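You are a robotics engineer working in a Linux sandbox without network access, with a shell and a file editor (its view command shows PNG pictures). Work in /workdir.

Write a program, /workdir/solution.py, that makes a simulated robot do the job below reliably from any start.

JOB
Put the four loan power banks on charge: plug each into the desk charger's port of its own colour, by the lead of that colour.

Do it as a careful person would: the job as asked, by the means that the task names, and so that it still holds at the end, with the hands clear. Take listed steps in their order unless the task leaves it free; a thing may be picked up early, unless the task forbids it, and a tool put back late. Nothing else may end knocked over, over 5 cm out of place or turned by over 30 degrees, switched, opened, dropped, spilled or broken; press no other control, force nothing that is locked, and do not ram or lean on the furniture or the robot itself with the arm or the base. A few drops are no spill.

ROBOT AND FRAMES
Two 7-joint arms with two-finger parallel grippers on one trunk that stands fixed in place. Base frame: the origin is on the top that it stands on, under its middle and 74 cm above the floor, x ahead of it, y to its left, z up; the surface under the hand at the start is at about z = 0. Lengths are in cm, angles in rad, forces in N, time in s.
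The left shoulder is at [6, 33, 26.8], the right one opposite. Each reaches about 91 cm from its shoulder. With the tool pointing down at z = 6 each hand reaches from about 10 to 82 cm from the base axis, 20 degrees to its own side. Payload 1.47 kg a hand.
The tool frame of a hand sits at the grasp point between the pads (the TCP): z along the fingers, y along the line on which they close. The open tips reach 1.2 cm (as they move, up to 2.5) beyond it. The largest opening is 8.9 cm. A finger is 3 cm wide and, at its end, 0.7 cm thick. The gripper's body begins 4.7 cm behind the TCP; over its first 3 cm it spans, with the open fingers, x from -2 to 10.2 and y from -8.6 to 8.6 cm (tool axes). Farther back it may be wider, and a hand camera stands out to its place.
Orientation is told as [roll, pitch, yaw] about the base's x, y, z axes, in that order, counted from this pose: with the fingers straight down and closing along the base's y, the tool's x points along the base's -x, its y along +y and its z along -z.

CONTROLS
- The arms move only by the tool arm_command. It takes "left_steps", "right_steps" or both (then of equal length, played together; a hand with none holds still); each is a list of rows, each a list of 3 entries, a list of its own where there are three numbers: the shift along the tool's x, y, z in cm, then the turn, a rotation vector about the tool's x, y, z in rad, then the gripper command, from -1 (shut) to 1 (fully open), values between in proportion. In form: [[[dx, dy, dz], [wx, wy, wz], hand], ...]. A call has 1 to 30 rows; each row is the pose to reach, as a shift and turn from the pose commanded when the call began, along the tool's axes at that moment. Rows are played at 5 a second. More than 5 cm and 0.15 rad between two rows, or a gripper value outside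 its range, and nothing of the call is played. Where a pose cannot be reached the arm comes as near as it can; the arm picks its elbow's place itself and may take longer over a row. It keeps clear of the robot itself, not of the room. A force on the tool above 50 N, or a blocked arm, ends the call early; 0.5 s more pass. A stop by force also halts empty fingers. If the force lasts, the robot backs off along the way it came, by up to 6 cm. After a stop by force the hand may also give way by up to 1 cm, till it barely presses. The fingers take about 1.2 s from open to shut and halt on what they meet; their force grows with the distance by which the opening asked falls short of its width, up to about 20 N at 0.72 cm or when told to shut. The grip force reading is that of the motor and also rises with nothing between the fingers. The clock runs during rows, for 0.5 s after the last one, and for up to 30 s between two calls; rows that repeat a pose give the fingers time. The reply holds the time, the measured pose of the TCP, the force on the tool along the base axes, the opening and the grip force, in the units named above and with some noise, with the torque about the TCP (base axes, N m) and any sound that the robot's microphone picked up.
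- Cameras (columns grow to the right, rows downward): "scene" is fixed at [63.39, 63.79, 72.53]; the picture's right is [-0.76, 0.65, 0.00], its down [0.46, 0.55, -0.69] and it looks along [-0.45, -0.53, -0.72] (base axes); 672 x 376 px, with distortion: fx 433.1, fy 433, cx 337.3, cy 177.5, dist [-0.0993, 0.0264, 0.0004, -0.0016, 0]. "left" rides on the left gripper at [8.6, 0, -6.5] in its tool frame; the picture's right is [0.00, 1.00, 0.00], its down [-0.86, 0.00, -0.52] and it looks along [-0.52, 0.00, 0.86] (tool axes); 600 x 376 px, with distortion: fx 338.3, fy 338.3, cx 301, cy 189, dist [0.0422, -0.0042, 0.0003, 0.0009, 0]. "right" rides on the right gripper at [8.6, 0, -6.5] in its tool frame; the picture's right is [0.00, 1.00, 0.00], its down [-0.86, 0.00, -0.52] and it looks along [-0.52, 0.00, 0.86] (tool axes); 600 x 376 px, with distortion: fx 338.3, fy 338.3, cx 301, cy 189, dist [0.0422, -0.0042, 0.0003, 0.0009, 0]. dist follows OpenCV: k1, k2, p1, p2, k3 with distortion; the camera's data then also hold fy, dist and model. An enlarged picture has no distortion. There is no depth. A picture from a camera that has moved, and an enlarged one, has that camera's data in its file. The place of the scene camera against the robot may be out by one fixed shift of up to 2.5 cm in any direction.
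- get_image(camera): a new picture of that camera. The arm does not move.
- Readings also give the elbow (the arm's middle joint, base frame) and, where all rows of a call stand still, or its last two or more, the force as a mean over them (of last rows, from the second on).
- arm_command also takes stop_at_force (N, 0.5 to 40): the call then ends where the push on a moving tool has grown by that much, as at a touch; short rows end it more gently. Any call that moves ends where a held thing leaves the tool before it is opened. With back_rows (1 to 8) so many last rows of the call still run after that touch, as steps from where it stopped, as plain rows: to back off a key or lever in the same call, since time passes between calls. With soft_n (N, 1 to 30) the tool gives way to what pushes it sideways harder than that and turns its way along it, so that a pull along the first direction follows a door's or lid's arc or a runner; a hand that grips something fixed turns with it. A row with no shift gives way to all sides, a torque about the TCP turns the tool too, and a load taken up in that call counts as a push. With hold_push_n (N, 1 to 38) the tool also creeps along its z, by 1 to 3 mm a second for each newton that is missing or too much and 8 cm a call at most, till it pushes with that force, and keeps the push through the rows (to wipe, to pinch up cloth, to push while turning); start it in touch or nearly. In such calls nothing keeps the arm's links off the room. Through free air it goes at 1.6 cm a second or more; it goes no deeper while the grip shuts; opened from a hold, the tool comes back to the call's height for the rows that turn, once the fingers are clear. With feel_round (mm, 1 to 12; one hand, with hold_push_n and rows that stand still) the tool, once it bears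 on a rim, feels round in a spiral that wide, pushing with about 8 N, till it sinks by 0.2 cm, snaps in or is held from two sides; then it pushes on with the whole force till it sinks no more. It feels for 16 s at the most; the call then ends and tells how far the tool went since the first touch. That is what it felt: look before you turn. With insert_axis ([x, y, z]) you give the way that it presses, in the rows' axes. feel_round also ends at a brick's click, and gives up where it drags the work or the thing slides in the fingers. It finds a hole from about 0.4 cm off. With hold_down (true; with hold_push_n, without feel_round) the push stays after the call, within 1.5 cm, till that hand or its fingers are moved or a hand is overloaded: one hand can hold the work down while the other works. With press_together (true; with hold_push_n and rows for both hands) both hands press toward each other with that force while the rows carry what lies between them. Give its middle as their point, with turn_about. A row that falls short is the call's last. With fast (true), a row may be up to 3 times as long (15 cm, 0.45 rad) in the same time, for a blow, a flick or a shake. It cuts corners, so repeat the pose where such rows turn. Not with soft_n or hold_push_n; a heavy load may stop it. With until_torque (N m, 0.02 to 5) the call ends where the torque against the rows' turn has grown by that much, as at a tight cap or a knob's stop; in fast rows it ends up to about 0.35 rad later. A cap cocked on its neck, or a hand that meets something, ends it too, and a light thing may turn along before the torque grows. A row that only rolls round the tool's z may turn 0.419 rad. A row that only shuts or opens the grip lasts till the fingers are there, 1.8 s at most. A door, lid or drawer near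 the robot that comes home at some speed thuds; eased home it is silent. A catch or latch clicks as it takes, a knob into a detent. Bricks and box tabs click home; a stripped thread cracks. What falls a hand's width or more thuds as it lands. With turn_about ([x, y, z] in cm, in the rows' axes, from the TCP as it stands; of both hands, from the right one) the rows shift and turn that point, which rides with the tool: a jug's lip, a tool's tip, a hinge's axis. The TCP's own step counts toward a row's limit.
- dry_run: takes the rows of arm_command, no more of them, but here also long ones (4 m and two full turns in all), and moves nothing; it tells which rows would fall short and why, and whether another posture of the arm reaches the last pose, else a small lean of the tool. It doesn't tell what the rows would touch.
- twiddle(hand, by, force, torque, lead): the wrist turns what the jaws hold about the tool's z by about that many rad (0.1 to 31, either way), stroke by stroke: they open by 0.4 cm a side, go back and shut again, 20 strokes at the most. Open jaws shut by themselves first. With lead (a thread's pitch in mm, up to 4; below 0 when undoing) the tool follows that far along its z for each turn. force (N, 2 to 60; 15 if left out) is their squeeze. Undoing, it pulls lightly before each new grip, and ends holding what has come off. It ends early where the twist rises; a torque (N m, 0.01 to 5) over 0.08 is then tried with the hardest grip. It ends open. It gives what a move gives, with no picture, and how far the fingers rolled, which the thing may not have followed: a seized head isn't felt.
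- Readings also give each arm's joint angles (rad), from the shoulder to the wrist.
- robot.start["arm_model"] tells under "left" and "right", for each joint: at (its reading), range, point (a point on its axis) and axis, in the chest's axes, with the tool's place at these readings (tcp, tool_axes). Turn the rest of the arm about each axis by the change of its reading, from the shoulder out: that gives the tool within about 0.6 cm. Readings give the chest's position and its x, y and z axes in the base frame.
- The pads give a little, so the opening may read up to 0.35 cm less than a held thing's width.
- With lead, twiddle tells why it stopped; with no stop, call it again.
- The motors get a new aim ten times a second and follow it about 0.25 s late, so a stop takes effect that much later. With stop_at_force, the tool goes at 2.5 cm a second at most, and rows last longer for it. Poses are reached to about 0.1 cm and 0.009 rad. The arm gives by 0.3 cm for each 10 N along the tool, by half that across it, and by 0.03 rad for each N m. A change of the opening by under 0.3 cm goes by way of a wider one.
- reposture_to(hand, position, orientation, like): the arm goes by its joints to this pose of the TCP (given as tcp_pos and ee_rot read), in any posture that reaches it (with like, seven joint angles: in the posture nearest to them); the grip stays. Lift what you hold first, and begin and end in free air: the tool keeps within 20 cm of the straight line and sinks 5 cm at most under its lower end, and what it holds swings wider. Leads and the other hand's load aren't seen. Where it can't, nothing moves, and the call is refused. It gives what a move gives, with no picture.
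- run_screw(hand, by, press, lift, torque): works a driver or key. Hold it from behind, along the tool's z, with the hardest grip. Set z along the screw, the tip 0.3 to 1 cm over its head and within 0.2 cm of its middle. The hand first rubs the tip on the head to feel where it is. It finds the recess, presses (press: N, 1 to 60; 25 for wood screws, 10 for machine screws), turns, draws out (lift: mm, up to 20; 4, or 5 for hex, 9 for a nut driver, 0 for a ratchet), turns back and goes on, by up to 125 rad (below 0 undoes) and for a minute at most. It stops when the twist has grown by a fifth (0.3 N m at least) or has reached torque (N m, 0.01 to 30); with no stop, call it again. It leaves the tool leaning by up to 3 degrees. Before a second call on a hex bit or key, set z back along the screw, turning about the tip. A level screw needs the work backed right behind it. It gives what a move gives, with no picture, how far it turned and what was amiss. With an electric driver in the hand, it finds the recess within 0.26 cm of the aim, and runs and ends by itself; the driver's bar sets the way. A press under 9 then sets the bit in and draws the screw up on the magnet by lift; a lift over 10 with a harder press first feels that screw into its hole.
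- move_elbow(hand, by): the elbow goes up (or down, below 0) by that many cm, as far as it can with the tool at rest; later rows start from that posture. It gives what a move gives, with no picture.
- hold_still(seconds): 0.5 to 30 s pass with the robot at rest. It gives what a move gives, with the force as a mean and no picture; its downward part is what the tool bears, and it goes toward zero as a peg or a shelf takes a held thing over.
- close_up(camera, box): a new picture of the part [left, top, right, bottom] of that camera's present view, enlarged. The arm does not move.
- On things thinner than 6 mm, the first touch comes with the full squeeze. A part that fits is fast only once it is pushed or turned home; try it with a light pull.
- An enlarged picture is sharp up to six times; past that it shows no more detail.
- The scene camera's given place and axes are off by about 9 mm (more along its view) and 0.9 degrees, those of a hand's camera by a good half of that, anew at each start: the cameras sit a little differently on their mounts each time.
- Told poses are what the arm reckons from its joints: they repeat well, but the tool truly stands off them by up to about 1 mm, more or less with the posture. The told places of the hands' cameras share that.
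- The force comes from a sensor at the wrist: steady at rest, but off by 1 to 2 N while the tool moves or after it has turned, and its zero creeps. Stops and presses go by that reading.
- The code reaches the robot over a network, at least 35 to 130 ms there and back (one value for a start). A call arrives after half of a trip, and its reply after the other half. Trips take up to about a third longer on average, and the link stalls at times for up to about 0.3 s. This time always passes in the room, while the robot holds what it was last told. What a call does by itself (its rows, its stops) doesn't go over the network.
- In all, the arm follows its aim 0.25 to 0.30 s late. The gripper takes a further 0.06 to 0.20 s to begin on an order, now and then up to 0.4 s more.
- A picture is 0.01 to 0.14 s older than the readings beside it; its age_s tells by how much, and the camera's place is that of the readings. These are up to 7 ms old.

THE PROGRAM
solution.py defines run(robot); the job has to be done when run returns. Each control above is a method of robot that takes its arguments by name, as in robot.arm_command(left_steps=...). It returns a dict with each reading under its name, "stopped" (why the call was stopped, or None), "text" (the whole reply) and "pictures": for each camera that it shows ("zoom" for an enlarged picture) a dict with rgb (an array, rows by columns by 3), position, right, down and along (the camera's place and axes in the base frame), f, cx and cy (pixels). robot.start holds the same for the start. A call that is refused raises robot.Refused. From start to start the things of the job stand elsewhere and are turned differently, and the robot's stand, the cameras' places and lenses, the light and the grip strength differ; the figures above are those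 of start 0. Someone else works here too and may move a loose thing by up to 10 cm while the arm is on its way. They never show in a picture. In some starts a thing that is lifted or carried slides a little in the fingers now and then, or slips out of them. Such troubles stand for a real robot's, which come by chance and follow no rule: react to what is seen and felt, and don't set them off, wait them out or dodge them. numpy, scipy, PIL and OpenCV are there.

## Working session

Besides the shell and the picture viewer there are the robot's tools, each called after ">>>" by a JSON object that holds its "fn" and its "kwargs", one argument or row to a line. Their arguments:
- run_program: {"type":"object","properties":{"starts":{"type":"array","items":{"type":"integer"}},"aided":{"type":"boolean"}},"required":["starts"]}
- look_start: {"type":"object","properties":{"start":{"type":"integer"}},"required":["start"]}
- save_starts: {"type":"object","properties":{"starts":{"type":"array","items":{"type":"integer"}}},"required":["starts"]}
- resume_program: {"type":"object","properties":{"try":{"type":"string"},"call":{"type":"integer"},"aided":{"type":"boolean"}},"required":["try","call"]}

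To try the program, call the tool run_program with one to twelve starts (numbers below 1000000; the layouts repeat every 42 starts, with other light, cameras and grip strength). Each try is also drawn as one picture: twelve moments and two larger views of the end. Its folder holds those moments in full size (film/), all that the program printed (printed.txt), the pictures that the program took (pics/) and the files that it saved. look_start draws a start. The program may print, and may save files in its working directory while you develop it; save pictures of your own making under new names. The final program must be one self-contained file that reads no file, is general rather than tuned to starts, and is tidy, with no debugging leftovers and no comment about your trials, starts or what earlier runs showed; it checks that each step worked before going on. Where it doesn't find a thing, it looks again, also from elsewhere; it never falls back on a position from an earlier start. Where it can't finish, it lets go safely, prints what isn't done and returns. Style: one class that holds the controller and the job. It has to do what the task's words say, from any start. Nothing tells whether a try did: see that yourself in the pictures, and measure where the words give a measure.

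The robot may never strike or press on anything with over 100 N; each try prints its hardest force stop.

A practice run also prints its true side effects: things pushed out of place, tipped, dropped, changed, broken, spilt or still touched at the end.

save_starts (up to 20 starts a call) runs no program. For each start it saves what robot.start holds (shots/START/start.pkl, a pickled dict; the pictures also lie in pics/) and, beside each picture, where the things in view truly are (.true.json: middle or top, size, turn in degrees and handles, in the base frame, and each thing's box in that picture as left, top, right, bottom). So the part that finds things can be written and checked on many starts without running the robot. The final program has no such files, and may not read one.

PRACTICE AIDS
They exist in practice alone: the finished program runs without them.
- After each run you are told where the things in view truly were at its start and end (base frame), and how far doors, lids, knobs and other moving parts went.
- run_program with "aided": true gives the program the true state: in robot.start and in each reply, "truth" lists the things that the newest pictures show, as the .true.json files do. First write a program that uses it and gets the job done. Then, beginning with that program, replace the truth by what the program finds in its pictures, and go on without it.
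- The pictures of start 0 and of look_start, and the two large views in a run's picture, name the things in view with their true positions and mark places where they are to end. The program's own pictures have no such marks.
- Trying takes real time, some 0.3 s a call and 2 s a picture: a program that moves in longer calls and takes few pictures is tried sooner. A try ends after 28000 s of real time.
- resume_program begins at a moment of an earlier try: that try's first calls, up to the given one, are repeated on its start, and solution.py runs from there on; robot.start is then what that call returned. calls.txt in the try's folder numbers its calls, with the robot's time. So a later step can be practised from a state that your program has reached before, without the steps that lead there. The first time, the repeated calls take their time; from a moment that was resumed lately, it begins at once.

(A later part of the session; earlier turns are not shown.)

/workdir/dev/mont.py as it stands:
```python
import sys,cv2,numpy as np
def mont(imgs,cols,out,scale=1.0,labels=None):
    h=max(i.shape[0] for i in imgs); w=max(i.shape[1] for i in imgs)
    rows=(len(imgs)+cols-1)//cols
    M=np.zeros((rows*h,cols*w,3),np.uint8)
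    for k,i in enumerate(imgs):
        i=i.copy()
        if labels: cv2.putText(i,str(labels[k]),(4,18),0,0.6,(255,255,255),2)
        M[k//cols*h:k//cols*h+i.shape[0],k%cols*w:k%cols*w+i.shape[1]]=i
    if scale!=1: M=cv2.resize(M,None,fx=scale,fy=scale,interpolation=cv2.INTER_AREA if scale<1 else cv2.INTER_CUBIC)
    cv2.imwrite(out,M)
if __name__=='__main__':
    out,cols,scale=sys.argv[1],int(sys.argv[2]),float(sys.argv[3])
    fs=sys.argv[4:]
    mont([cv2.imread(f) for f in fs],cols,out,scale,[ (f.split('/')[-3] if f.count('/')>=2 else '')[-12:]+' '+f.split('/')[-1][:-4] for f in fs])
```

View /workdir/v/a.png

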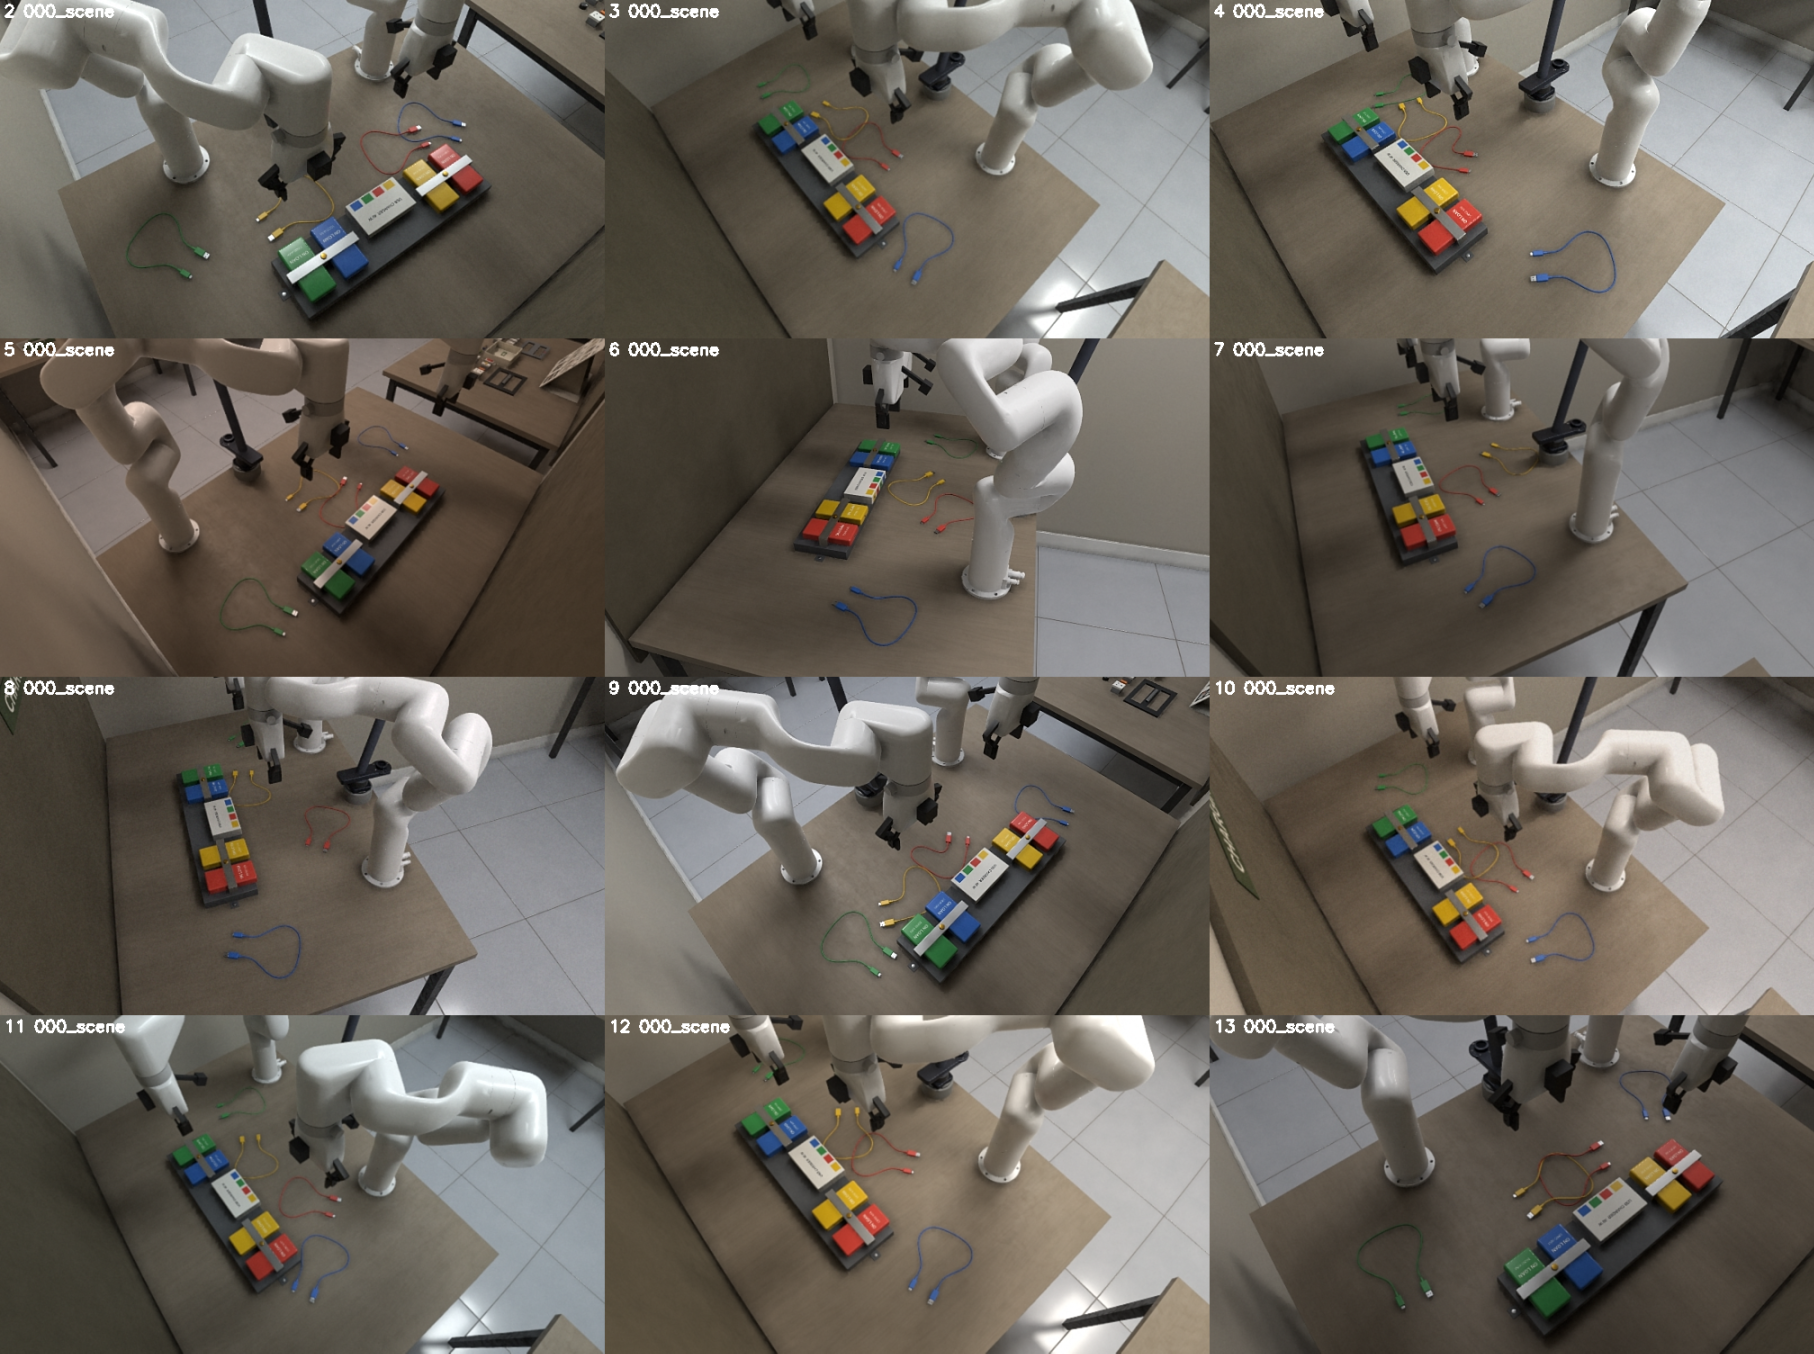

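View /workdir/v/c.png

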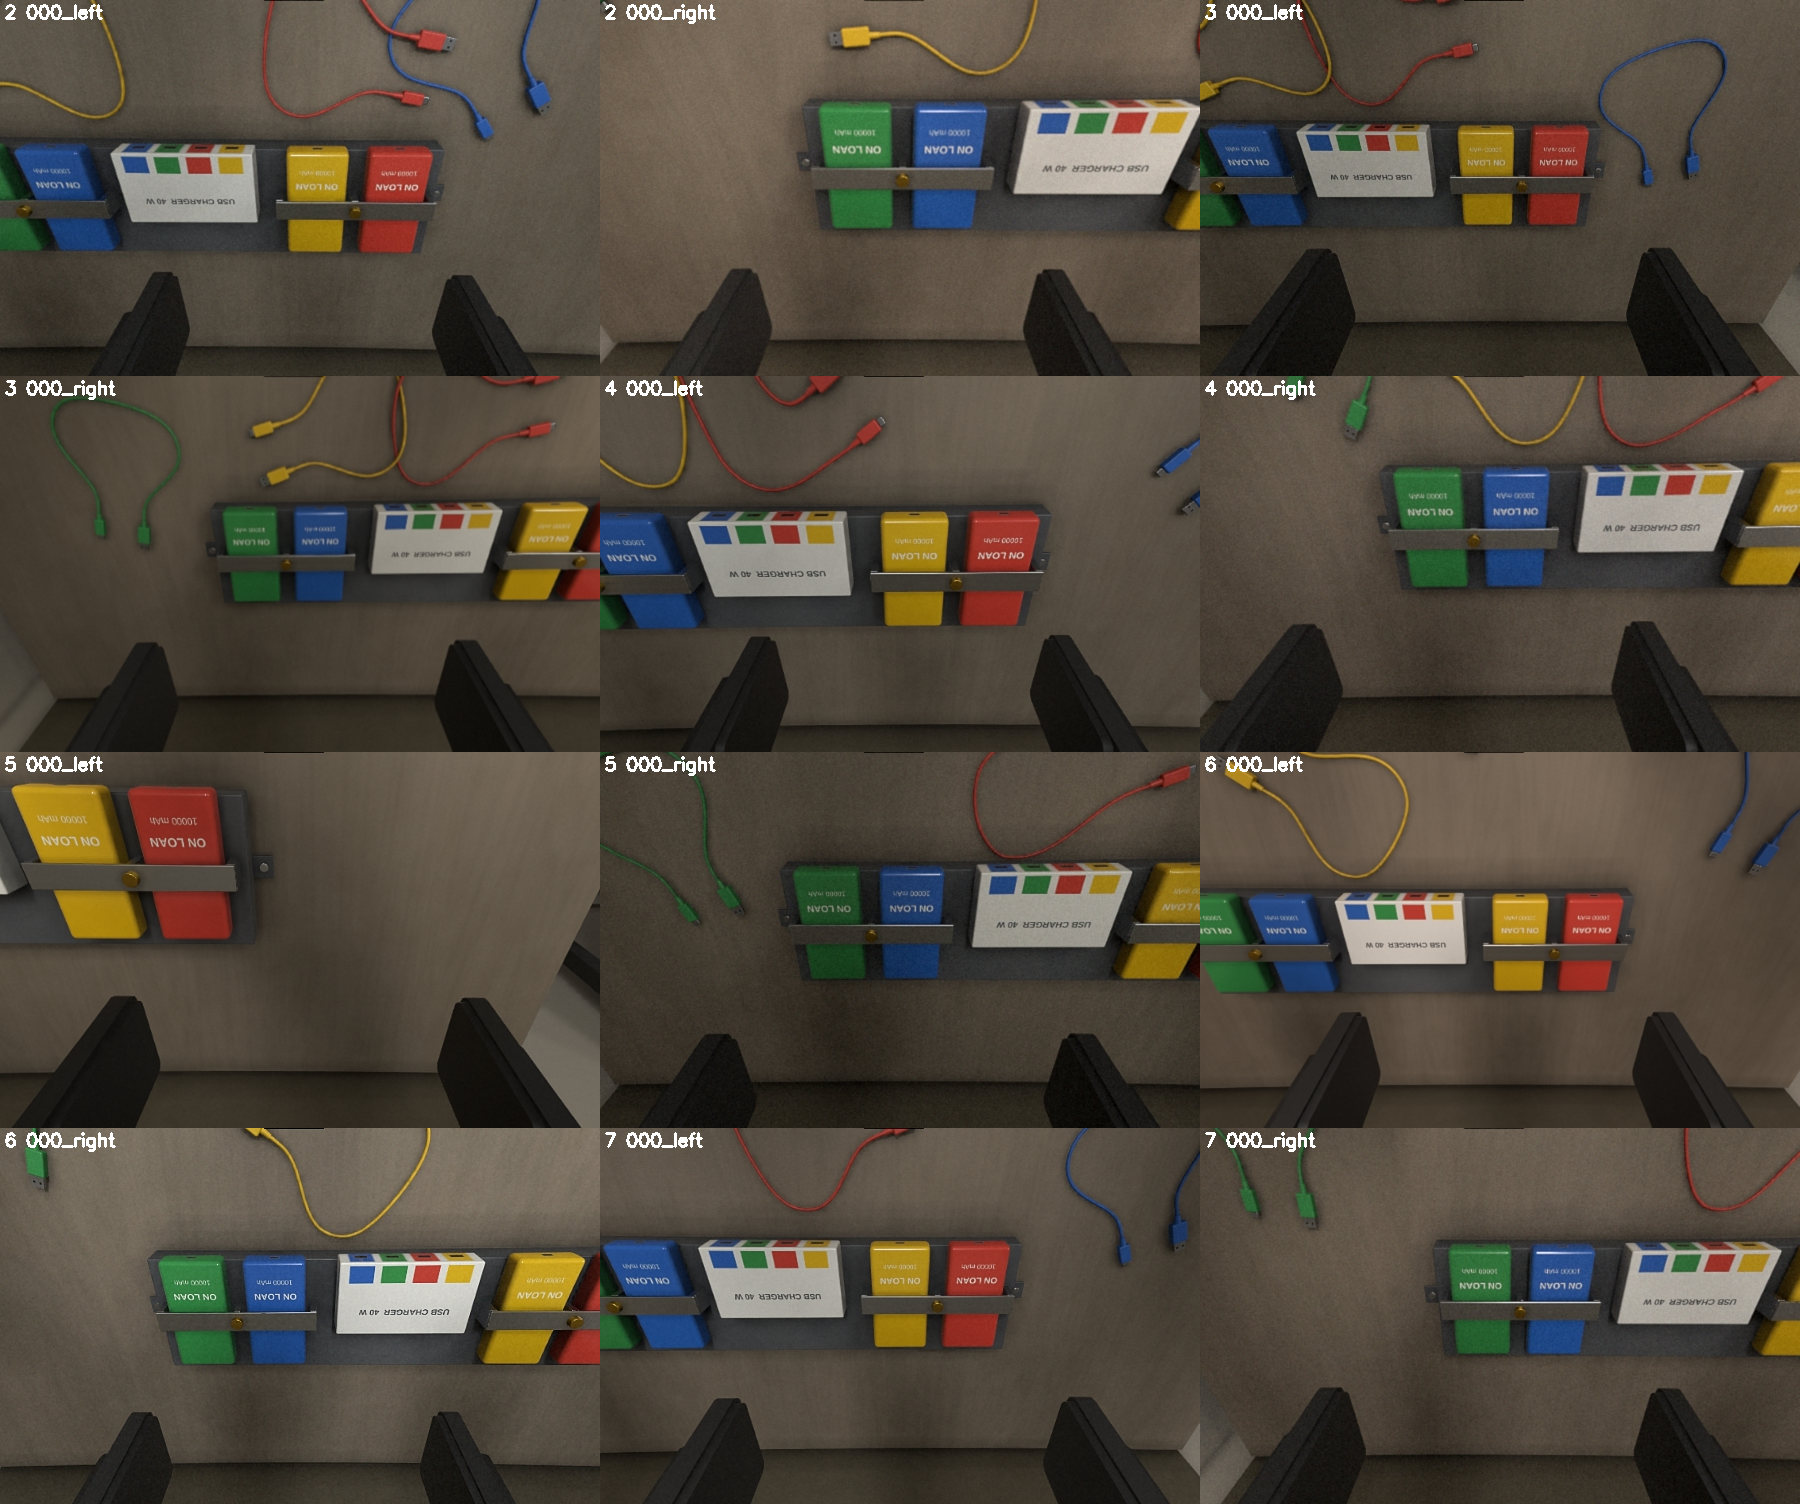

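```bash
cd /workdir; cat > dev/geo.py <<'E'
import numpy as np, cv2, pickle
def rays(p,uv):
    uv=np.asarray(uv,float).reshape(-1,1,2)
    K=np.array([[p['f'],0,p['cx']],[0,p.get('fy',p['f']),p['cy']],[0,0,1]])
    d=np.asarray(p.get('dist',np.zeros(5)),float)
    n=cv2.undistortPoints(uv,K,d).reshape(-1,2)
    return n[:,:1]*np.asarray(p['right'])+n[:,1:]*np.asarray(p['down'])+np.asarray(p['along'])
def onz(p,uv,z):
    r=rays(p,uv); o=np.asarray(p['position'])
    return o+r*((z-o[2])/r[:,2])[:,None]
def tri(ps,uvs):
    A=np.zeros((3,3));b=np.zeros(3)
    for p,uv in zip(ps,uvs):
        r=rays(p,uv)[0]; r/=np.linalg.norm(r); M=np.eye(3)-np.outer(r,r); A+=M; b+=M@np.asarray(p['position'])
    return np.linalg.solve(A,b)
def proj(p,X):
    X=np.asarray(X,float).reshape(-1,3)-np.asarray(p['position'])
    R=np.array([p['right'],p['down'],p['along']])
    K=np.array([[p['f'],0,p['cx']],[0,p.get('fy',p['f']),p['cy']],[0,0,1]])
    d=np.asarray(p.get('dist',np.zeros(5)),float)
    return cv2.projectPoints(X@R.T,np.zeros(3),np.zeros(3),K,d)[0].reshape(-1,2)
E
cat > dev/t.py <<'E'
import sys; sys.path.insert(0,'dev')
from geo import *
from scipy.spatial.transform import Rotation as Ro
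s=pickle.load(open('shots/0/start.pkl','rb'))
L=s['pictures']['left'];R=s['pictures']['right']
print(tri([L,R],[(142,105),(477,156)]), tri([L,R],[(26,104),(379,156)]), tri([L,R],[(292,163),(594,204)]))
print(onz(L,[(136,87),(244,88),(339,89)],3.3))
for k in range(42):
    s=pickle.load(open(f'shots/{k}/start.pkl','rb'))
    o=[]
    for h in ['left','right']:
        p=s['pictures'][h]
        Rt=Ro.from_euler('xyz',s[h+'_ee_rot']).as_matrix()@np.diag([-1,1,-1.])
        o+= [np.round(Rt.T@(p['position']-s[h+'_tcp_pos']),2), np.round(Rt.T@p['along'],3),np.round(Rt.T@p['right'],3), p['f']]
    if k<14: print(k,*o)
E
python3 dev/t.py
```

```text
[43.15821414  5.20999033  6.68853438] [43.15260212 -4.89401927  6.73141101] [48.63837815 18.70663482  7.31173117]
[[41.9342935   3.62298894  3.3       ]
 [41.93694639 14.06675015  3.3       ]
 [42.0132361  23.35944153  3.3       ]]
0 [ 8.65 -0.01 -6.48] [-0.516 -0.     0.857] [0.002 1.    0.002] 338.3 [ 8.73 -0.03 -6.4 ] [-0.516 -0.     0.856] [0.001 1.    0.001] 338.3
1 [ 8.67  0.02 -6.45] [-0.515  0.     0.857] [0.001 1.    0.001] 338.3 [ 8.56  0.03 -6.41] [-0.516  0.002  0.857] [ 0.001  1.    -0.001] 338.3
2 [ 8.6  -0.   -6.49] [-0.519 -0.001  0.855] [-0.001  1.     0.   ] 338.3 [ 8.54 -0.09 -6.36] [-0.518 -0.002  0.855] [-0.001  1.     0.001] 338.3
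3 [ 8.62  0.04 -6.48] [-0.518  0.     0.856] [-0.     1.    -0.001] 338.3 [ 8.53 -0.03 -6.39] [-0.517 -0.001  0.856] [-0.001  1.     0.   ] 338.3
4 [ 8.61 -0.01 -6.5 ] [-0.517 -0.001  0.856] [0.001 1.    0.001] 338.3 [ 8.54 -0.03 -6.37] [-0.516 -0.     0.857] [-0.  1.  0.] 338.3
5 [ 8.65 -0.02 -6.51] [-0.517 -0.001  0.856] [-0.001  1.     0.   ] 338.3 [ 8.75  0.03 -6.37] [-0.517 -0.001  0.856] [-0.001  1.     0.   ] 338.3
6 [ 8.59  0.   -6.49] [-0.518 -0.001  0.856] [0.    1.    0.001] 338.3 [ 8.7   0.02 -6.38] [-0.519 -0.     0.855] [0.001 1.    0.001] 338.3
7 [ 8.61  0.03 -6.45] [-0.516  0.     0.856] [ 0.  1. -0.] 338.3 [ 8.53  0.   -6.4 ] [-0.516 -0.001  0.856] [0.    1.    0.001] 338.3
8 [ 8.6   0.02 -6.45] [-0.517  0.     0.856] [ 0.  1. -0.] 338.3 [ 8.63 -0.09 -6.41] [-0.518 -0.001  0.856] [-0.     1.     0.001] 338.3
9 [ 8.61 -0.02 -6.49] [-0.518  0.     0.856] [-0.  1. -0.] 338.3 [ 8.65 -0.08 -6.4 ] [-0.517 -0.     0.856] [0.    1.    0.001] 338.3
10 [ 8.63  0.01 -6.46] [-0.516 -0.     0.856] [0.    1.    0.001] 338.3 [ 8.54  0.06 -6.38] [-0.516  0.     0.856] [0. 1. 0.] 338.3
11 [ 8.64  0.02 -6.5 ] [-0.517  0.001  0.856] [-0.     1.    -0.001] 338.3 [ 8.58  0.09 -6.39] [-0.518 -0.     0.856] [0. 1. 0.] 338.3
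12 [ 8.63 -0.02 -6.5 ] [-0.518  0.001  0.855] [ 0.001  1.    -0.   ] 338.3 [ 8.69 -0.05 -6.42] [-0.518  0.001  0.855] [ 0.001  1.    -0.001] 338.3
13 [ 8.63 -0.05 -6.48] [-0.517 -0.     0.856] [0. 1. 0.] 338.3 [ 8.69  0.04 -6.4 ] [-0.518 -0.002  0.856] [-0.001  1.     0.002] 338.3
```

```bash
cd /workdir; cat > dev/base.py <<'E'
import numpy as np, cv2, pickle, time
from scipy.spatial.transform import Rotation as Ro
R0=np.diag([-1.,1,-1])
def rot(roll=0,pitch=0,yaw=0): return Ro.from_euler('xyz',[roll,pitch,yaw]).as_matrix()@R0
class B:
    def __init__(s,robot):
        s.r=robot; s.last=robot.start; s.grip={'left':1.,'right':1.}; s.log=[]
    def pose(s,h): return np.array(s.last[h+'_tcp_pos']),rot(*s.last[h+'_ee_rot'])
    def go(s,h,p=None,R=None,g=None,step=4.5,extra=0,**kw):
        p0,R0_=s.pose(h)
        p=p0 if p is None else np.array(p,float); R=R0_ if R is None else R
        d=R0_.T@(p-p0); w=Ro.from_matrix(R0_.T@R).as_rotvec()
        n=int(max(1,np.ceil(np.linalg.norm(d)/step),np.ceil(np.linalg.norm(w)/.14)))
        if g is not None: s.grip[h]=g
        rows=[[list(map(float,d*min(1,(i+1)/n))),list(map(float,w*min(1,(i+1)/n))),float(s.grip[h])] for i in range(n+extra)]
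        t=time.time()
        s.last=s.r.arm_command(**{h+'_steps':rows},**kw)
        l=s.last
        print('go',h,np.round(p,2),'->',l[h+'_tcp_pos'],l[h+'_ee_rot'],'F',l[h+'_force'],l[h+'_ft_torque'],'op',l[h+'_opening'],l[h+'_finger_force'],l['stopped'],l['time_s'],'real %.1f'%(time.time()-t),list(l.get('pictures',{})))
        return l
    def pic(s,cam,box=None,name=''):
        t=time.time()
        r=s.r.get_image(camera=cam) if box is None else s.r.close_up(camera=cam,box=[float(b) for b in box])
        p=list(r['pictures'].values())[0]
        s.log.append(dict(name=name,cam=cam,box=box,pic=p,read={k:v for k,v in r.items() if k!='pictures'},last={k:v for k,v in s.last.items() if k!='pictures'}))
        print('pic',len(s.log)-1,name,cam,box,p['rgb'].shape,p['f'],'real %.1f'%(time.time()-t))
        return p
    def save(s): pickle.dump(s.log,open('log.pkl','wb'))
E
cat dev/base.py > solution.py; cat >> solution.py <<'E'
def run(robot):
    b=B(robot)
    b.go('right',[35,-35,25],rot())
    print(b.last['text']); print([k for k in b.last])
    b.go('left',[40,0,16],rot())
    b.pic('left'); print(b.log[-1]['read'])
    b.pic('left',[150,60,450,250]); print(b.log[-1]['read'], {k:v for k,v in b.log[-1]['pic'].items() if k!='rgb'})
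    b.go('left',[38,0,8],rot())
    b.pic('left')
    b.pic('left',[200,200,400,325])
    b.go('left',[37,0,9],rot(0,-0.5,0))
    b.pic('left')
    b.pic('left',[200,130,400,255])
    b.go('left',[37,14,9],rot(0,-0.5,0))
    b.pic('left')
    b.pic('left',[200,130,400,255])
    b.go('left',[38,14,8],rot())
    b.pic('left')
    b.go('left',[38,14,16],rot())
    b.pic('left')
    b.go('left',[37,37,8],rot())
    b.pic('left')
    b.pic('left',[180,110,420,260])
    b.go('left',[42,40,8],rot(0,0,1.57))
    b.pic('left')
    b.go('left',[42,40,7],rot(0,-0.3,2.8))
    b.pic('left')
    b.pic('left',[200,130,400,255])
    b.go('left',g=-1,extra=6)
    b.pic('left')
    b.pic('scene')
    b.save()
E
```

```text
(no output)
```

>>> {"fn": "run_program", "kwargs": {
  "starts": [0],
  "aided": true
}}

```text
start 0: the program ran to its end; ended at 22 s after 28 calls; force stops 0; side effects: none; picture: runs/005_start0/film.png
truly, at the start (base frame, cm): blue charging lead middle [25.2, 37.8, 0.2]; wide blue plug middle [36.9, 40.2, 0.5], turned -93.0 degrees; small blue plug middle [36.5, 34.3, 0.4], turned -93.0 degrees; red charging lead middle [26.4, 4.7, 0.3]; wide red plug middle [23.6, 16.1, 0.5], turned 0.0 degrees; small red plug middle [29.6, 16.2, 0.4], turned 0.0 degrees; yellow charging lead middle [30.4, -1.3, 0.3]; wide yellow plug middle [39.0, -9.3, 0.5], turned -150.0 degrees; small yellow plug middle [34.0, -12.7, 0.4], turned -147.0 degrees; green charging lead middle [24.6, -42.2, 0.2]; wide green plug middle [35.9, -38.3, 0.5], turned -86.0 degrees; small green plug middle [36.2, -44.3, 0.4], turned -86.0 degrees
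truly, at the end (base frame, cm): blue charging lead middle [25.2, 37.8, 0.2]; wide blue plug middle [36.9, 40.2, 0.5], turned -93.0 degrees; small blue plug middle [36.5, 34.3, 0.4], turned -93.0 degrees; red charging lead middle [26.4, 4.7, 0.3]; yellow charging lead middle [30.4, -1.3, 0.3]; wide yellow plug middle [39.0, -9.3, 0.5], turned -150.0 degrees; small yellow plug middle [34.0, -12.7, 0.4], turned -147.0 degrees; green charging lead middle [24.6, -42.2, 0.2]; wide green plug middle [35.9, -38.3, 0.5], turned -86.0 degrees; small green plug middle [36.2, -44.3, 0.4], turned -86.0 degrees
': [1.6, 0.9, 3.8], 'yaw': -86.0, 'tilt': 90, 'foot_top_z': [0.0, 0.9]}, {'name': 'small green plug', 'centre': [36.2, -44.3, 0.4], 'size': [1.3, 0.8, 3.1], 'yaw': -86.0, 'tilt': 90, 'foot_top_z': [0.0, 0.8]}]} {'position': array([ 3.130e+01, -2.000e-02,  2.249e+01]), 'right': array([-1.6e-03,  1.0e+00,  7.0e-04]), 'down': array([0.8571, 0.001 , 0.5152]), 'along': array([ 0.5152,  0.0015, -0.8571]), 'f': 673.5, 'cx': 302.2, 'cy': 255.2, 'age_s': 0.021}
go left [38.  0.  8.] -> [38.06, -0.02, 8.03] [0.0, 0.0, 0.0] F [-0.1, -0.4, -0.1] [0.05, -0.02, 0.0] op 8.89 0.1 None 4.9 real 0.7 []
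pic 2  left None (376, 600, 3) 338.3 real 0.7
pic 3  left [200, 200, 400, 325] (377, 600, 3) 1018.5 real 0.5
go left [37.  0.  9.] -> [36.97, -0.0, 9.0] [-0.002, -0.499, 0.003] F [0.3, -0.4, -0.1] [0.03, 0.08, -0.02] op 8.89 0.0 None 6.5 real 1.1 []
pic 4  left None (376, 600, 3) 338.3 real 0.6
pic 5  left [200, 130, 400, 255] (377, 600, 3) 1018.5 real 0.5
go left [37. 14.  9.] -> [37.01, 14.08, 8.96] [-0.003, -0.501, 0.0] F [0.4, -0.1, -0.2] [0.01, 0.08, -0.02] op 8.89 0.0 None 8.0 real 0.9 []
pic 6  left None (376, 600, 3) 338.3 real 0.7
pic 7  left [200, 130, 400, 255] (377, 600, 3) 1018.5 real 0.5
go left [38. 14.  8.] -> [38.05, 13.93, 8.02] [0.002, 0.002, 0.0] F [0.1, 0.3, 0.1] [-0.04, 0.01, 0.0] op 8.89 0.1 None 9.6 real 0.9 []
pic 8  left None (376, 600, 3) 338.3 real 0.7
go left [38. 14. 16.] -> [37.98, 14.03, 16.03] [-0.002, -0.003, 0.0] F [0.5, 0.0, -0.1] [0.0, 0.06, -0.01] op 8.89 0.1 None 10.7 real 0.6 []
pic 9  left None (376, 600, 3) 338.3 real 0.9
go left [37. 37.  8.] -> [36.94, 37.01, 8.04] [-0.002, 0.0, 0.0] F [0.0, -0.4, -0.1] [0.07, 0.0, 0.0] op 8.89 0.2 None 12.7 real 1.1 []
pic 10  left None (376, 600, 3) 338.3 real 0.7
pic 11  left [180, 110, 420, 260] (377, 600, 3) 850.1 real 0.5
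go left [42. 40.  8.] -> [42.09, 39.98, 8.03] [0.002, -0.002, 1.574] F [1.3, 0.7, 3.1] [-0.13, 0.22, 0.08] op 8.89 0.1 None 15.9 real 1.5 []
pic 12  left None (376, 600, 3) 338.3 real 1.1
go left [42. 40.  7.] -> [41.95, 39.99, 6.91] [-0.004, -0.295, 2.798] F [2.0, 1.1, 3.9] [-0.25, 0.14, 0.19] op 8.89 0.0 None 18.4 real 1.3 []
pic 13  left None (376, 600, 3) 338.3 real 0.9
pic 14  left [200, 130, 400, 255] (377, 600, 3) 1018.5 real 0.5
go left [41.95 39.99  6.91] -> [41.97, 39.97, 6.93] [-0.006, -0.299, 2.796] F [1.8, 1.3, 3.7] [-0.28, 0.11, 0.19] op 0.0 16.2 None 21.9 real 1.5 []
pic 15  left None (376, 600, 3) 338.3 real 1.1
pic 16  scene None (376, 672, 3) 433.1 real 0.6
```

```bash
cd /workdir; ls runs/005_start0 runs/005_start0/pics; head -c 2500 runs/005_start0/printed.txt; head -5 runs/005_start0/calls.txt | cut -c1-300; cat > dev/lm.py <<'E'
import sys,pickle,cv2; sys.path.insert(0,'/workdir/dev')
from mont import mont
log=pickle.load(open(sys.argv[1],'rb'))
out,cols,scale=sys.argv[2],int(sys.argv[3]),float(sys.argv[4])
ids=[int(i) for i in sys.argv[5:]] or range(len(log))
mont([log[i]['pic']['rgb'][...,::-1].copy() for i in ids],cols,out,scale,[f"{i} {log[i]['name']}" for i in ids])
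E
python3 dev/lm.py runs/005_start0/log.pkl v/a.png 3 1 0 1 2 3 4 5 6 7 8 10 11 12 13 14 15
```

```text
runs/005_start0:
calls.txt
film
film.png
log.pkl
pics
printed.txt
solution.py

runs/005_start0/pics:
000_left.json
000_left.png
000_right.json
000_right.png
000_scene.json
000_scene.png
003_left.json
003_left.png
004_zoom.json
004_zoom.png
006_left.json
006_left.png
007_zoom.json
007_zoom.png
010_left.json
010_left.png
011_zoom.json
011_zoom.png
013_left.json
013_left.png
014_zoom.json
014_zoom.png
016_left.json
016_left.png
019_left.json
019_left.png
021_left.json
021_left.png
022_zoom.json
022_zoom.png
025_left.json
025_left.png
027_left.json
027_left.png
028_zoom.json
028_zoom.png
031_left.json
031_left.png
032_scene.json
032_scene.png
go right [ 35. -35.  25.] -> [34.96, -35.04, 25.0] [0.002, 0.0, 0.0] F [0.1, 0.2, -0.1] [-0.03, 0.02, 0.0] op 8.89 0.1 None 2.0 real 1.2 []
time_s: 2.0
left_tcp_pos: [41.9, 19.68, 30.35]
left_ee_rot: [0.0, 0.0, 0.0]
left_force: [0.0, 0.2, 0.0]
left_ft_torque: [-0.03, 0.0, 0.0]
left_opening: 8.89
left_finger_force: 0.0
left_joint angles: [0.674, -0.34, -0.271, 2.154, -0.093, 1.319, -2.702]
left_elbow: [3.01, 37.2, 56.11]
right_tcp_pos: [34.96, -35.04, 25.0]
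right_ee_rot: [0.002, 0.0, 0.0]
right_force: [0.1, 0.2, -0.1]
right_ft_torque: [-0.03, 0.02, 0.0]
right_opening: 8.89
right_finger_force: 0.1
right_joint angles: [0.78, -0.848, -0.651, 2.517, -0.48, 1.384, -2.73]
right_elbow: [-5.41, -48.82, 49.32]
right joints allow a turn about the tool's z of: [6.283, -1.222]
chest position: [0.02, 0.01, 26.8]
chest axes: [[1.0, -0.0001, 0.0], [0.0001, 1.0, 0.0], [0.0, 0.0, 1.0]]
['stopped', 'text', 'time_s', 'left_tcp_pos', 'left_ee_rot', 'left_force', 'left_ft_torque', 'left_opening', 'left_finger_force', 'left_joint angles', 'left_elbow', 'right_tcp_pos', 'right_ee_rot', 'right_force', 'right_ft_torque', 'right_opening', 'right_finger_force', 'right_joint angles', 'right_elbow', "right joints allow a turn about the tool's z of", 'chest position', 'chest axes', 'truth', 'pictures']
go left [40.  0. 16.] -> [39.94, 0.01, 16.01] [0.002, 0.002, 0.0] F [-0.2, 0.0, 0.2] [-0.02, -0.03, -0.01] op 8.89 0.1 None 3.8 real 1.1 []
pic 0  left None (376, 600, 3) 338.3 real 1.2
{'stopped': None, 'text': 'taken', 'taken': '', 'truth': [{'name': 'blue charging lead', 'centre': [25.2, 37.8, 0.2], 'corners': [[20.7, 31.8, 0.2], [34.0, 34.4, 0.4], [34.1, 40.4, 0.5], [21.2, 44.2, 0.2]], 'top_z': 0.5}, {'name': 'wide blue plug', 'centre': [36.9, 40.2, 0.5], 'size': [1.6, 0.9, 3.8], 'yaw': -93.0, 'tilt': 90, 'foot_top_z': [0.0, 0.9]}, {'name': 'small blue plug', 'centre': [36.5, 34.3, 0.4], 'size': [1.3, 0.8, 3.1], 'yaw': -93.0, 'tilt': 90, 'foot_top_z': [0.0, 0.8]}, {'name': 'red charging lead', 'centre': [26.4, 4.7, 0.3], 'corners': [[20.2, 0.3, 0.2], [32.9, 0.8, 0.4], [29.6, 13.8, 0.4], [23.6, 13.3, 0.5]], 'top_z': 0.6}, {'name': 'wide red plug', 'centre': [23.6, 16.1, 0.5], 'size': [1.6, 0.9, 3.8], 'yaw': 0.0, 'tilt': 90, 'foot_top_z': [0.0, 0.9]}, {'name':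 'small red plug', 'centre': [29.6, 16.2, 0.4], 'size': [1.3, 0.8, 3.1], 'yaw': 0.0, 'tilt': 90, 'foot_top_z': [0.0, 0.8]}, {'name': 'yellow charging lead', 'centre': [30.4, -1.3, 0.3], 'corners': [[32.7, -10.6, 0.4], [37.6, -6.8, 1 2.0 s arm_command
2 3.8 s arm_command
3 3.9 s get_image
4 3.9 s close_up
5 4.9 s arm_command
```

View /workdir/v/a.png

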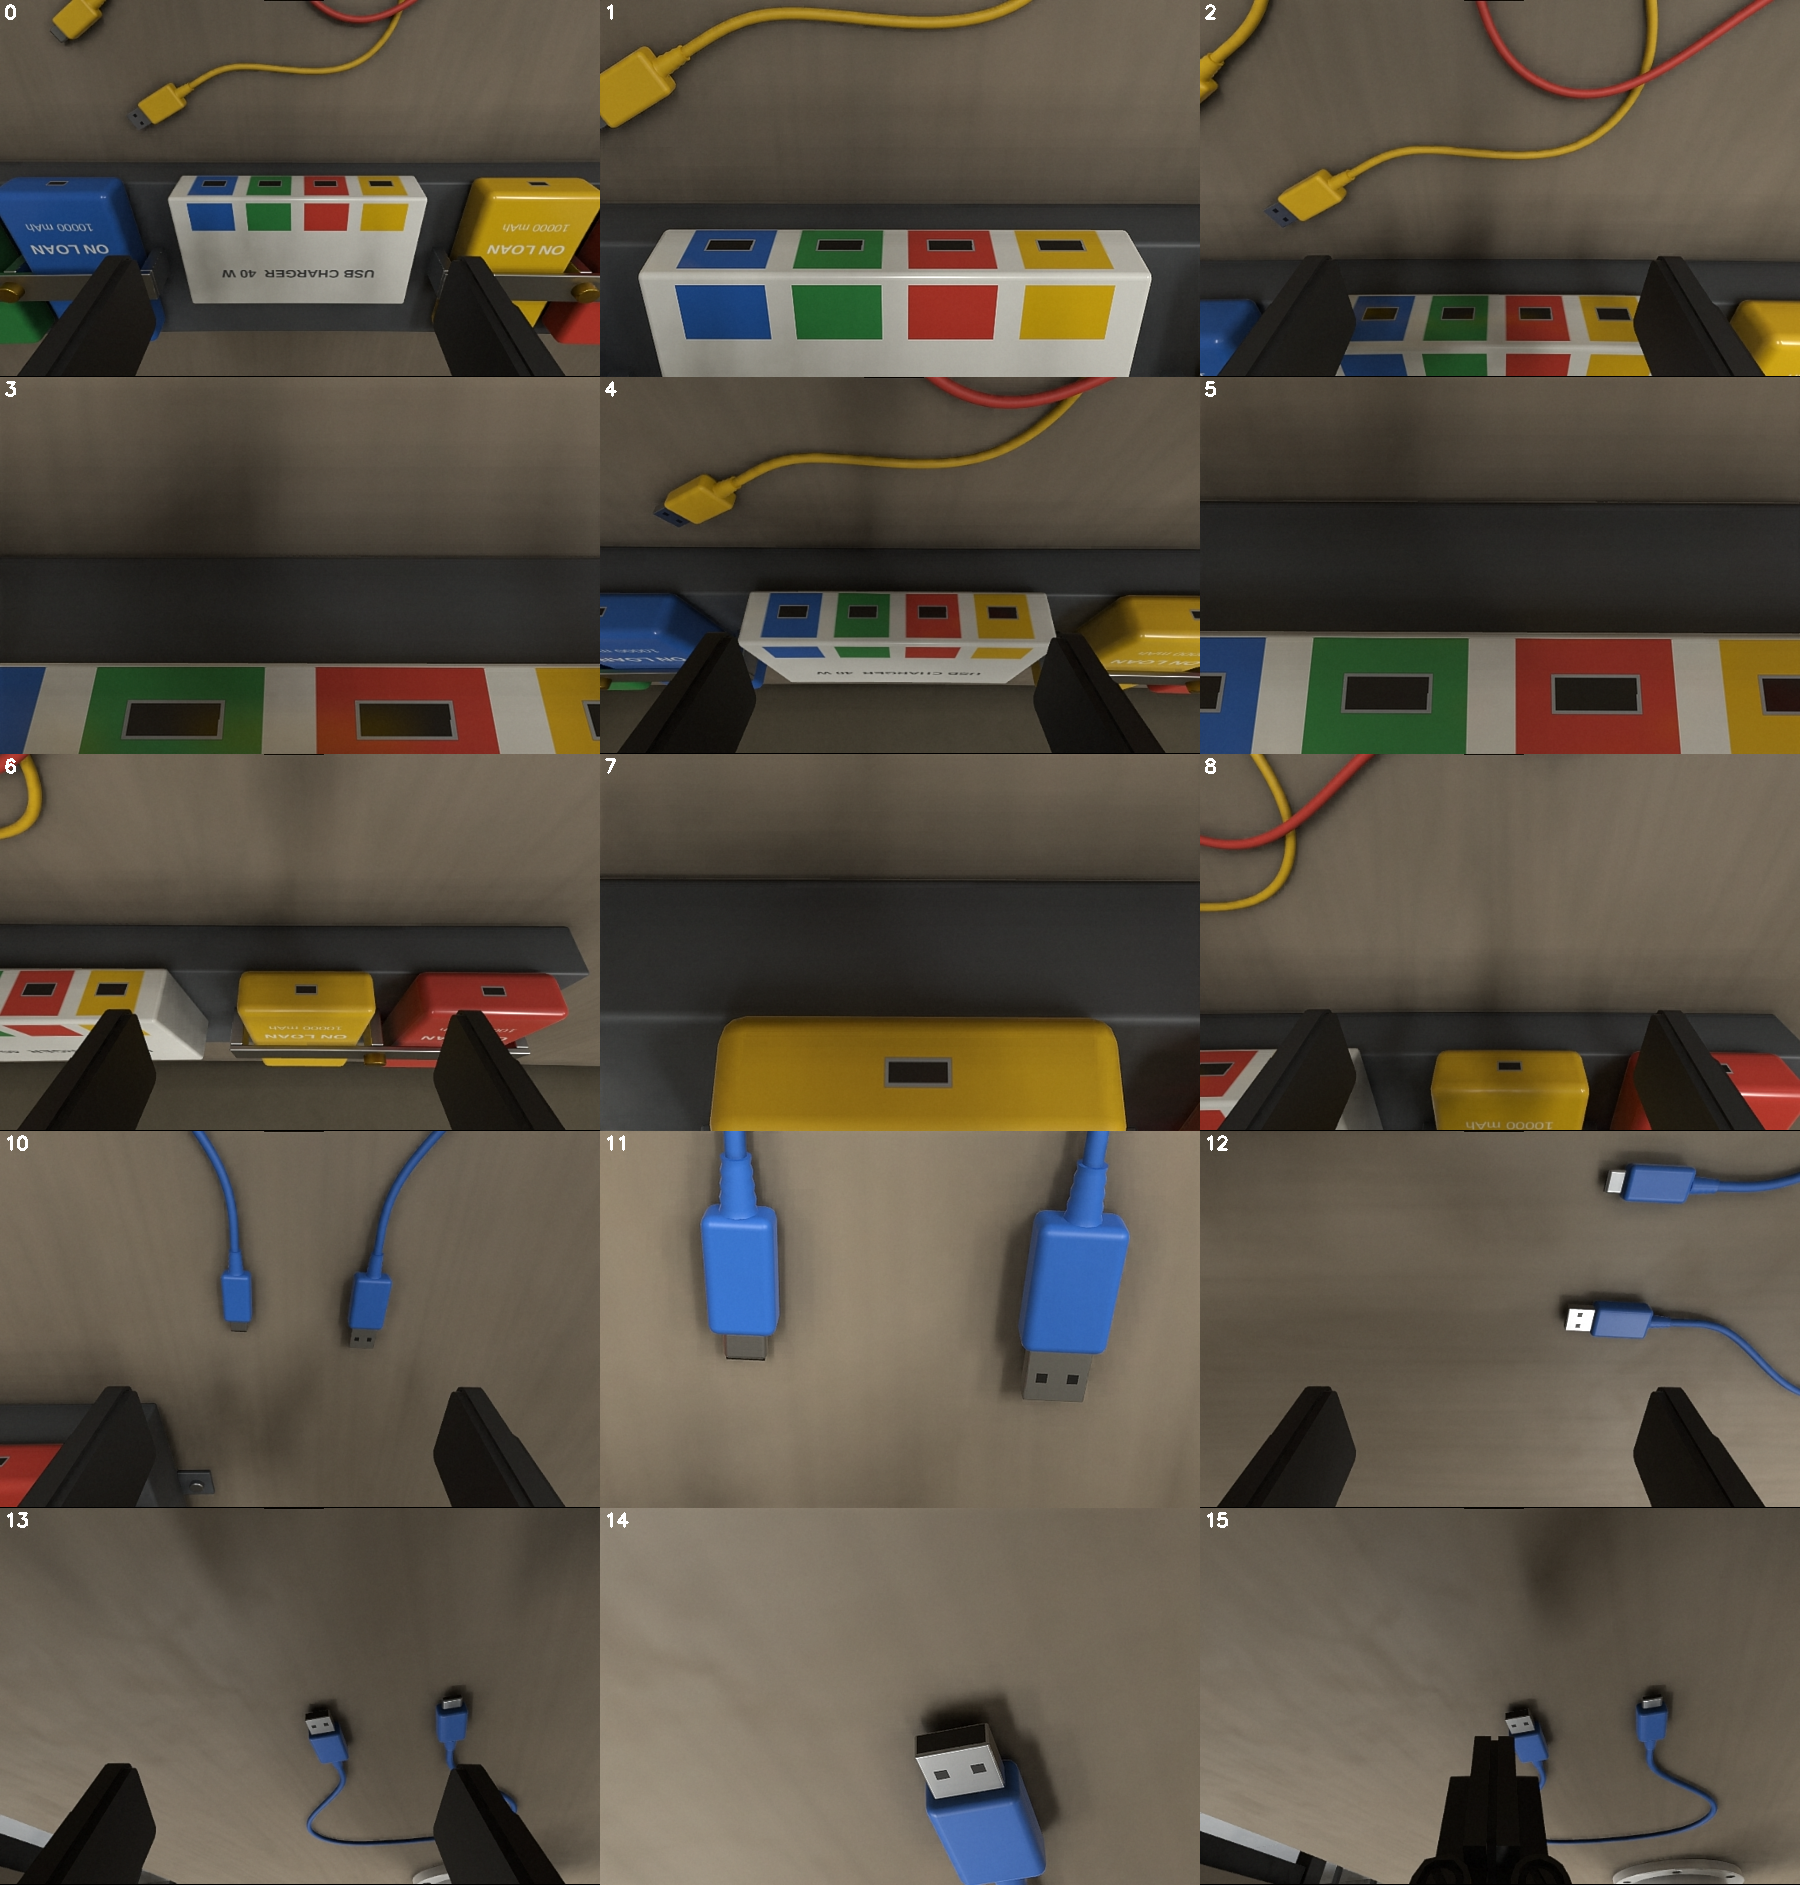

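```bash
cd /workdir; cat >> dev/base.py <<'E'
CP=np.array([8.6,0,-6.5]); CA=np.array([-0.517,0,0.856])
def proj(p,X):
    X=np.asarray(X,float).reshape(-1,3)-np.asarray(p['position'])
    R=np.array([p['right'],p['down'],p['along']]); c=X@R.T
    return c[:,:2]/c[:,2:]*p['f']+[p['cx'],p['cy']]
def lookat(b,h,T,R,d,widths=(),name='',full=True):
    T=np.array(T,float)
    b.go(h,T-R@(CP+CA*d),R,extra=2)
    if full: b.pic(h,name=name)
    for w in widths:
        u=w/2/d*338.3
        b.pic(h,[301-u,189-u*.627,301+u,189+u*.627],name=name)
E
cat dev/base.py > solution.py; cat >> solution.py <<'E'
def run(robot):
    b=B(robot)
    b.go('right',[35,-45,25],rot())
    for r,d in [((0,0,0),24),((0,0,0),19),((0,-0.45,0),22),((0,-0.3,0.6),22),((0,-0.3,-0.6),22),((0,0.1,-0.6),22),((0.4,-0.1,0),22),((-0.4,-0.1,0),22),((0,-.2,0),32)]:
        lookat(b,'left',[43,0,5.5],rot(*r),d,[17],'chg')
    for y in (14,23.3):
        for r,d in [((0,0,0),20),((0,-0.5,0),18),((0,-0.3,-0.6),20)]:
            lookat(b,'left',[43,y,5],rot(*r),d,[10],'bank')
    for r,d in [((0,0,0),16),((0,0.5,0),17),((0,-0.3,1.57),16),((0,-0.3,2.6),16),((0,-0.4,0),16)]:
        lookat(b,'left',[36.6,40.2,.5],rot(*r),d,[8],'wide',False)
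        lookat(b,'left',[36.2,34.3,.5],rot(*r),d,[8],'small',False)
    b.go('left',[40,30,25],rot())
    b.go('right',[40,-10,20],rot(),g=-0.64,extra=6)
    lookat(b,'left',[40,-10,19.5],rot(0,-1.03,-1.57),24,[12],'fing')
    b.go('right',[40,-10,20],rot(0,0,1.0),extra=2)
    b.go('right',[40,-10,20],rot(0,0,1.57),extra=2)
    for g in (-0.64,-0.3,-1):
        b.go('right',g=g,extra=6)
        b.pic('left',[301-85,189-53,301+85,189+53],'fing%g'%g)
    b.save()
E
```

```text
(no output)
```

>>> {"fn": "run_program", "kwargs": {
  "starts": [0],
  "aided": true
}}

```text
start 0: the program ran to its end; ended at 77 s after 79 calls; force stops 0; side effects: none; picture: runs/006_start0/film.png
truly, at the start (base frame, cm): blue charging lead middle [25.2, 37.8, 0.2]; wide blue plug middle [36.9, 40.2, 0.5], turned -93.0 degrees; small blue plug middle [36.5, 34.3, 0.4], turned -93.0 degrees; red charging lead middle [26.4, 4.7, 0.3]; wide red plug middle [23.6, 16.1, 0.5], turned 0.0 degrees; small red plug middle [29.6, 16.2, 0.4], turned 0.0 degrees; yellow charging lead middle [30.4, -1.3, 0.3]; wide yellow plug middle [39.0, -9.3, 0.5], turned -150.0 degrees; small yellow plug middle [34.0, -12.7, 0.4], turned -147.0 degrees; green charging lead middle [24.6, -42.2, 0.2]; wide green plug middle [35.9, -38.3, 0.5], turned -86.0 degrees; small green plug middle [36.2, -44.3, 0.4], turned -86.0 degrees
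truly, at the end (base frame, cm): blue charging lead middle [25.2, 37.8, 0.2]; wide blue plug middle [36.9, 40.2, 0.5], turned -93.0 degrees; small blue plug middle [36.5, 34.3, 0.4], turned -93.0 degrees; red charging lead middle [26.4, 4.7, 0.3]; wide red plug middle [23.6, 16.1, 0.5], turned 0.0 degrees; small red plug middle [29.6, 16.2, 0.4], turned 0.0 degrees; yellow charging lead middle [30.4, -1.3, 0.3]; wide yellow plug middle [39.0, -9.3, 0.5], turned -150.0 degrees; small yellow plug middle [34.0, -12.7, 0.4], turned -147.0 degrees; green charging lead middle [24.6, -42.2, 0.2]; wide green plug middle [35.9, -38.3, 0.5], turned -86.0 degrees; small green plug middle [36.2, -44.3, 0.4], turned -86.0 degrees
02.7 real 0.7
go left [38.15 39.27  7.47] -> [38.17, 39.24, 7.52] [0.0, -0.302, 2.599] F [1.9, 1.0, 3.6] [-0.27, 0.13, 0.19] op 8.89 0.0 None 48.8 real 1.7 []
pic 36 wide left [216.425, 135.971475, 385.575, 242.028525] (377, 600, 3) 1202.7 real 0.7
go left [37.75 33.37  7.47] -> [37.75, 33.37, 7.51] [-0.002, -0.295, 2.599] F [1.9, 1.1, 4.0] [-0.28, 0.14, 0.19] op 8.89 0.1 None 50.3 real 1.0 []
pic 37 small left [216.425, 135.971475, 385.575, 242.028525] (377, 600, 3) 1202.7 real 1.0
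go left [34.1  40.2   7.26] -> [34.1, 40.19, 7.22] [-0.004, -0.403, 0.002] F [0.4, -0.4, -0.1] [0.04, 0.08, -0.01] op 8.89 0.0 None 55.2 real 2.7 []
pic 38 wide left [216.425, 135.971475, 385.575, 242.028525] (377, 600, 3) 1202.7 real 0.8
go left [33.7  34.3   7.26] -> [33.69, 34.27, 7.25] [0.003, -0.396, 0.0] F [0.3, -0.2, -0.2] [0.03, 0.07, -0.02] op 8.89 0.0 None 56.7 real 1.2 []
pic 39 small left [216.425, 135.971475, 385.575, 242.028525] (377, 600, 3) 1202.7 real 1.1
go left [40. 30. 25.] -> [40.03, 30.0, 24.98] [0.0, 0.002, 0.0] F [0.0, -0.2, 0.0] [0.02, -0.01, -0.01] op 8.89 0.0 None 58.5 real 1.5 []
go right [ 40. -10.  20.] -> [39.96, -10.01, 19.96] [0.002, -0.002, -0.002] F [0.2, 0.0, 0.0] [0.01, 0.04, -0.01] op 1.56 0.1 None 61.9 real 2.6 []
go left [39.99  4.   23.47] -> [39.93, 9.14, 23.82] [-0.206, -0.835, -1.112] F [-0.4, -1.3, -1.6] [-0.06, 0.0, -0.05] op 8.89 0.1 None 64.8 real 3.2 []
pic 40 fing left None (376, 600, 3) 338.3 real 1.4
pic 41 fing left [216.425, 135.971475, 385.575, 242.028525] (377, 600, 3) 1202.7 real 0.6
go right [ 40. -10.  20.] -> [40.04, -10.03, 20.03] [0.004, 0.0, 1.003] F [-0.1, 0.3, 0.2] [-0.02, 0.02, 0.01] op 1.56 0.1 None 67.5 real 2.4 []
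go right [ 40. -10.  20.] -> [39.84, -9.91, 20.02] [-0.002, 0.005, 1.547] F [-0.2, 0.5, 0.2] [-0.04, 0.02, 0.01] op 1.56 0.1 None 69.5 real 1.9 []
go right [39.84 -9.91 20.02] -> [39.83, -9.94, 20.04] [-0.002, 0.005, 1.547] F [-0.1, 0.7, 0.3] [-0.07, 0.03, 0.01] op 1.56 0.0 None 71.5 real 1.0 []
pic 42 fing-0.64 left [216, 136, 386, 242] (377, 600, 3) 1197.1 real 0.7
go right [39.83 -9.94 20.04] -> [39.83, -9.94, 20.03] [-0.002, 0.005, 1.547] F [-0.1, 0.7, 0.2] [-0.07, 0.02, 0.01] op 3.07 0.1 None 74.0 real 1.2 []
pic 43 fing-0.3 left [216, 136, 386, 242] (377, 600, 3) 1197.1 real 1.2
go right [39.83 -9.94 20.03] -> [39.83, -9.94, 20.03] [-0.002, 0.005, 1.547] F [0.0, 0.6, 0.3] [-0.06, 0.03, 0.01] op 0.0 16.3 None 76.7 real 1.8 []
pic 44 fing-1 left [216, 136, 386, 242] (377, 600, 3) 1197.1 real 0.7
```

```bash
cd /workdir; python3 dev/lm.py runs/006_start0/log.pkl v/a.png 3 1 5 7 21 30 32 34 35 37 33 40 41 42
```

```text
(no output)
```

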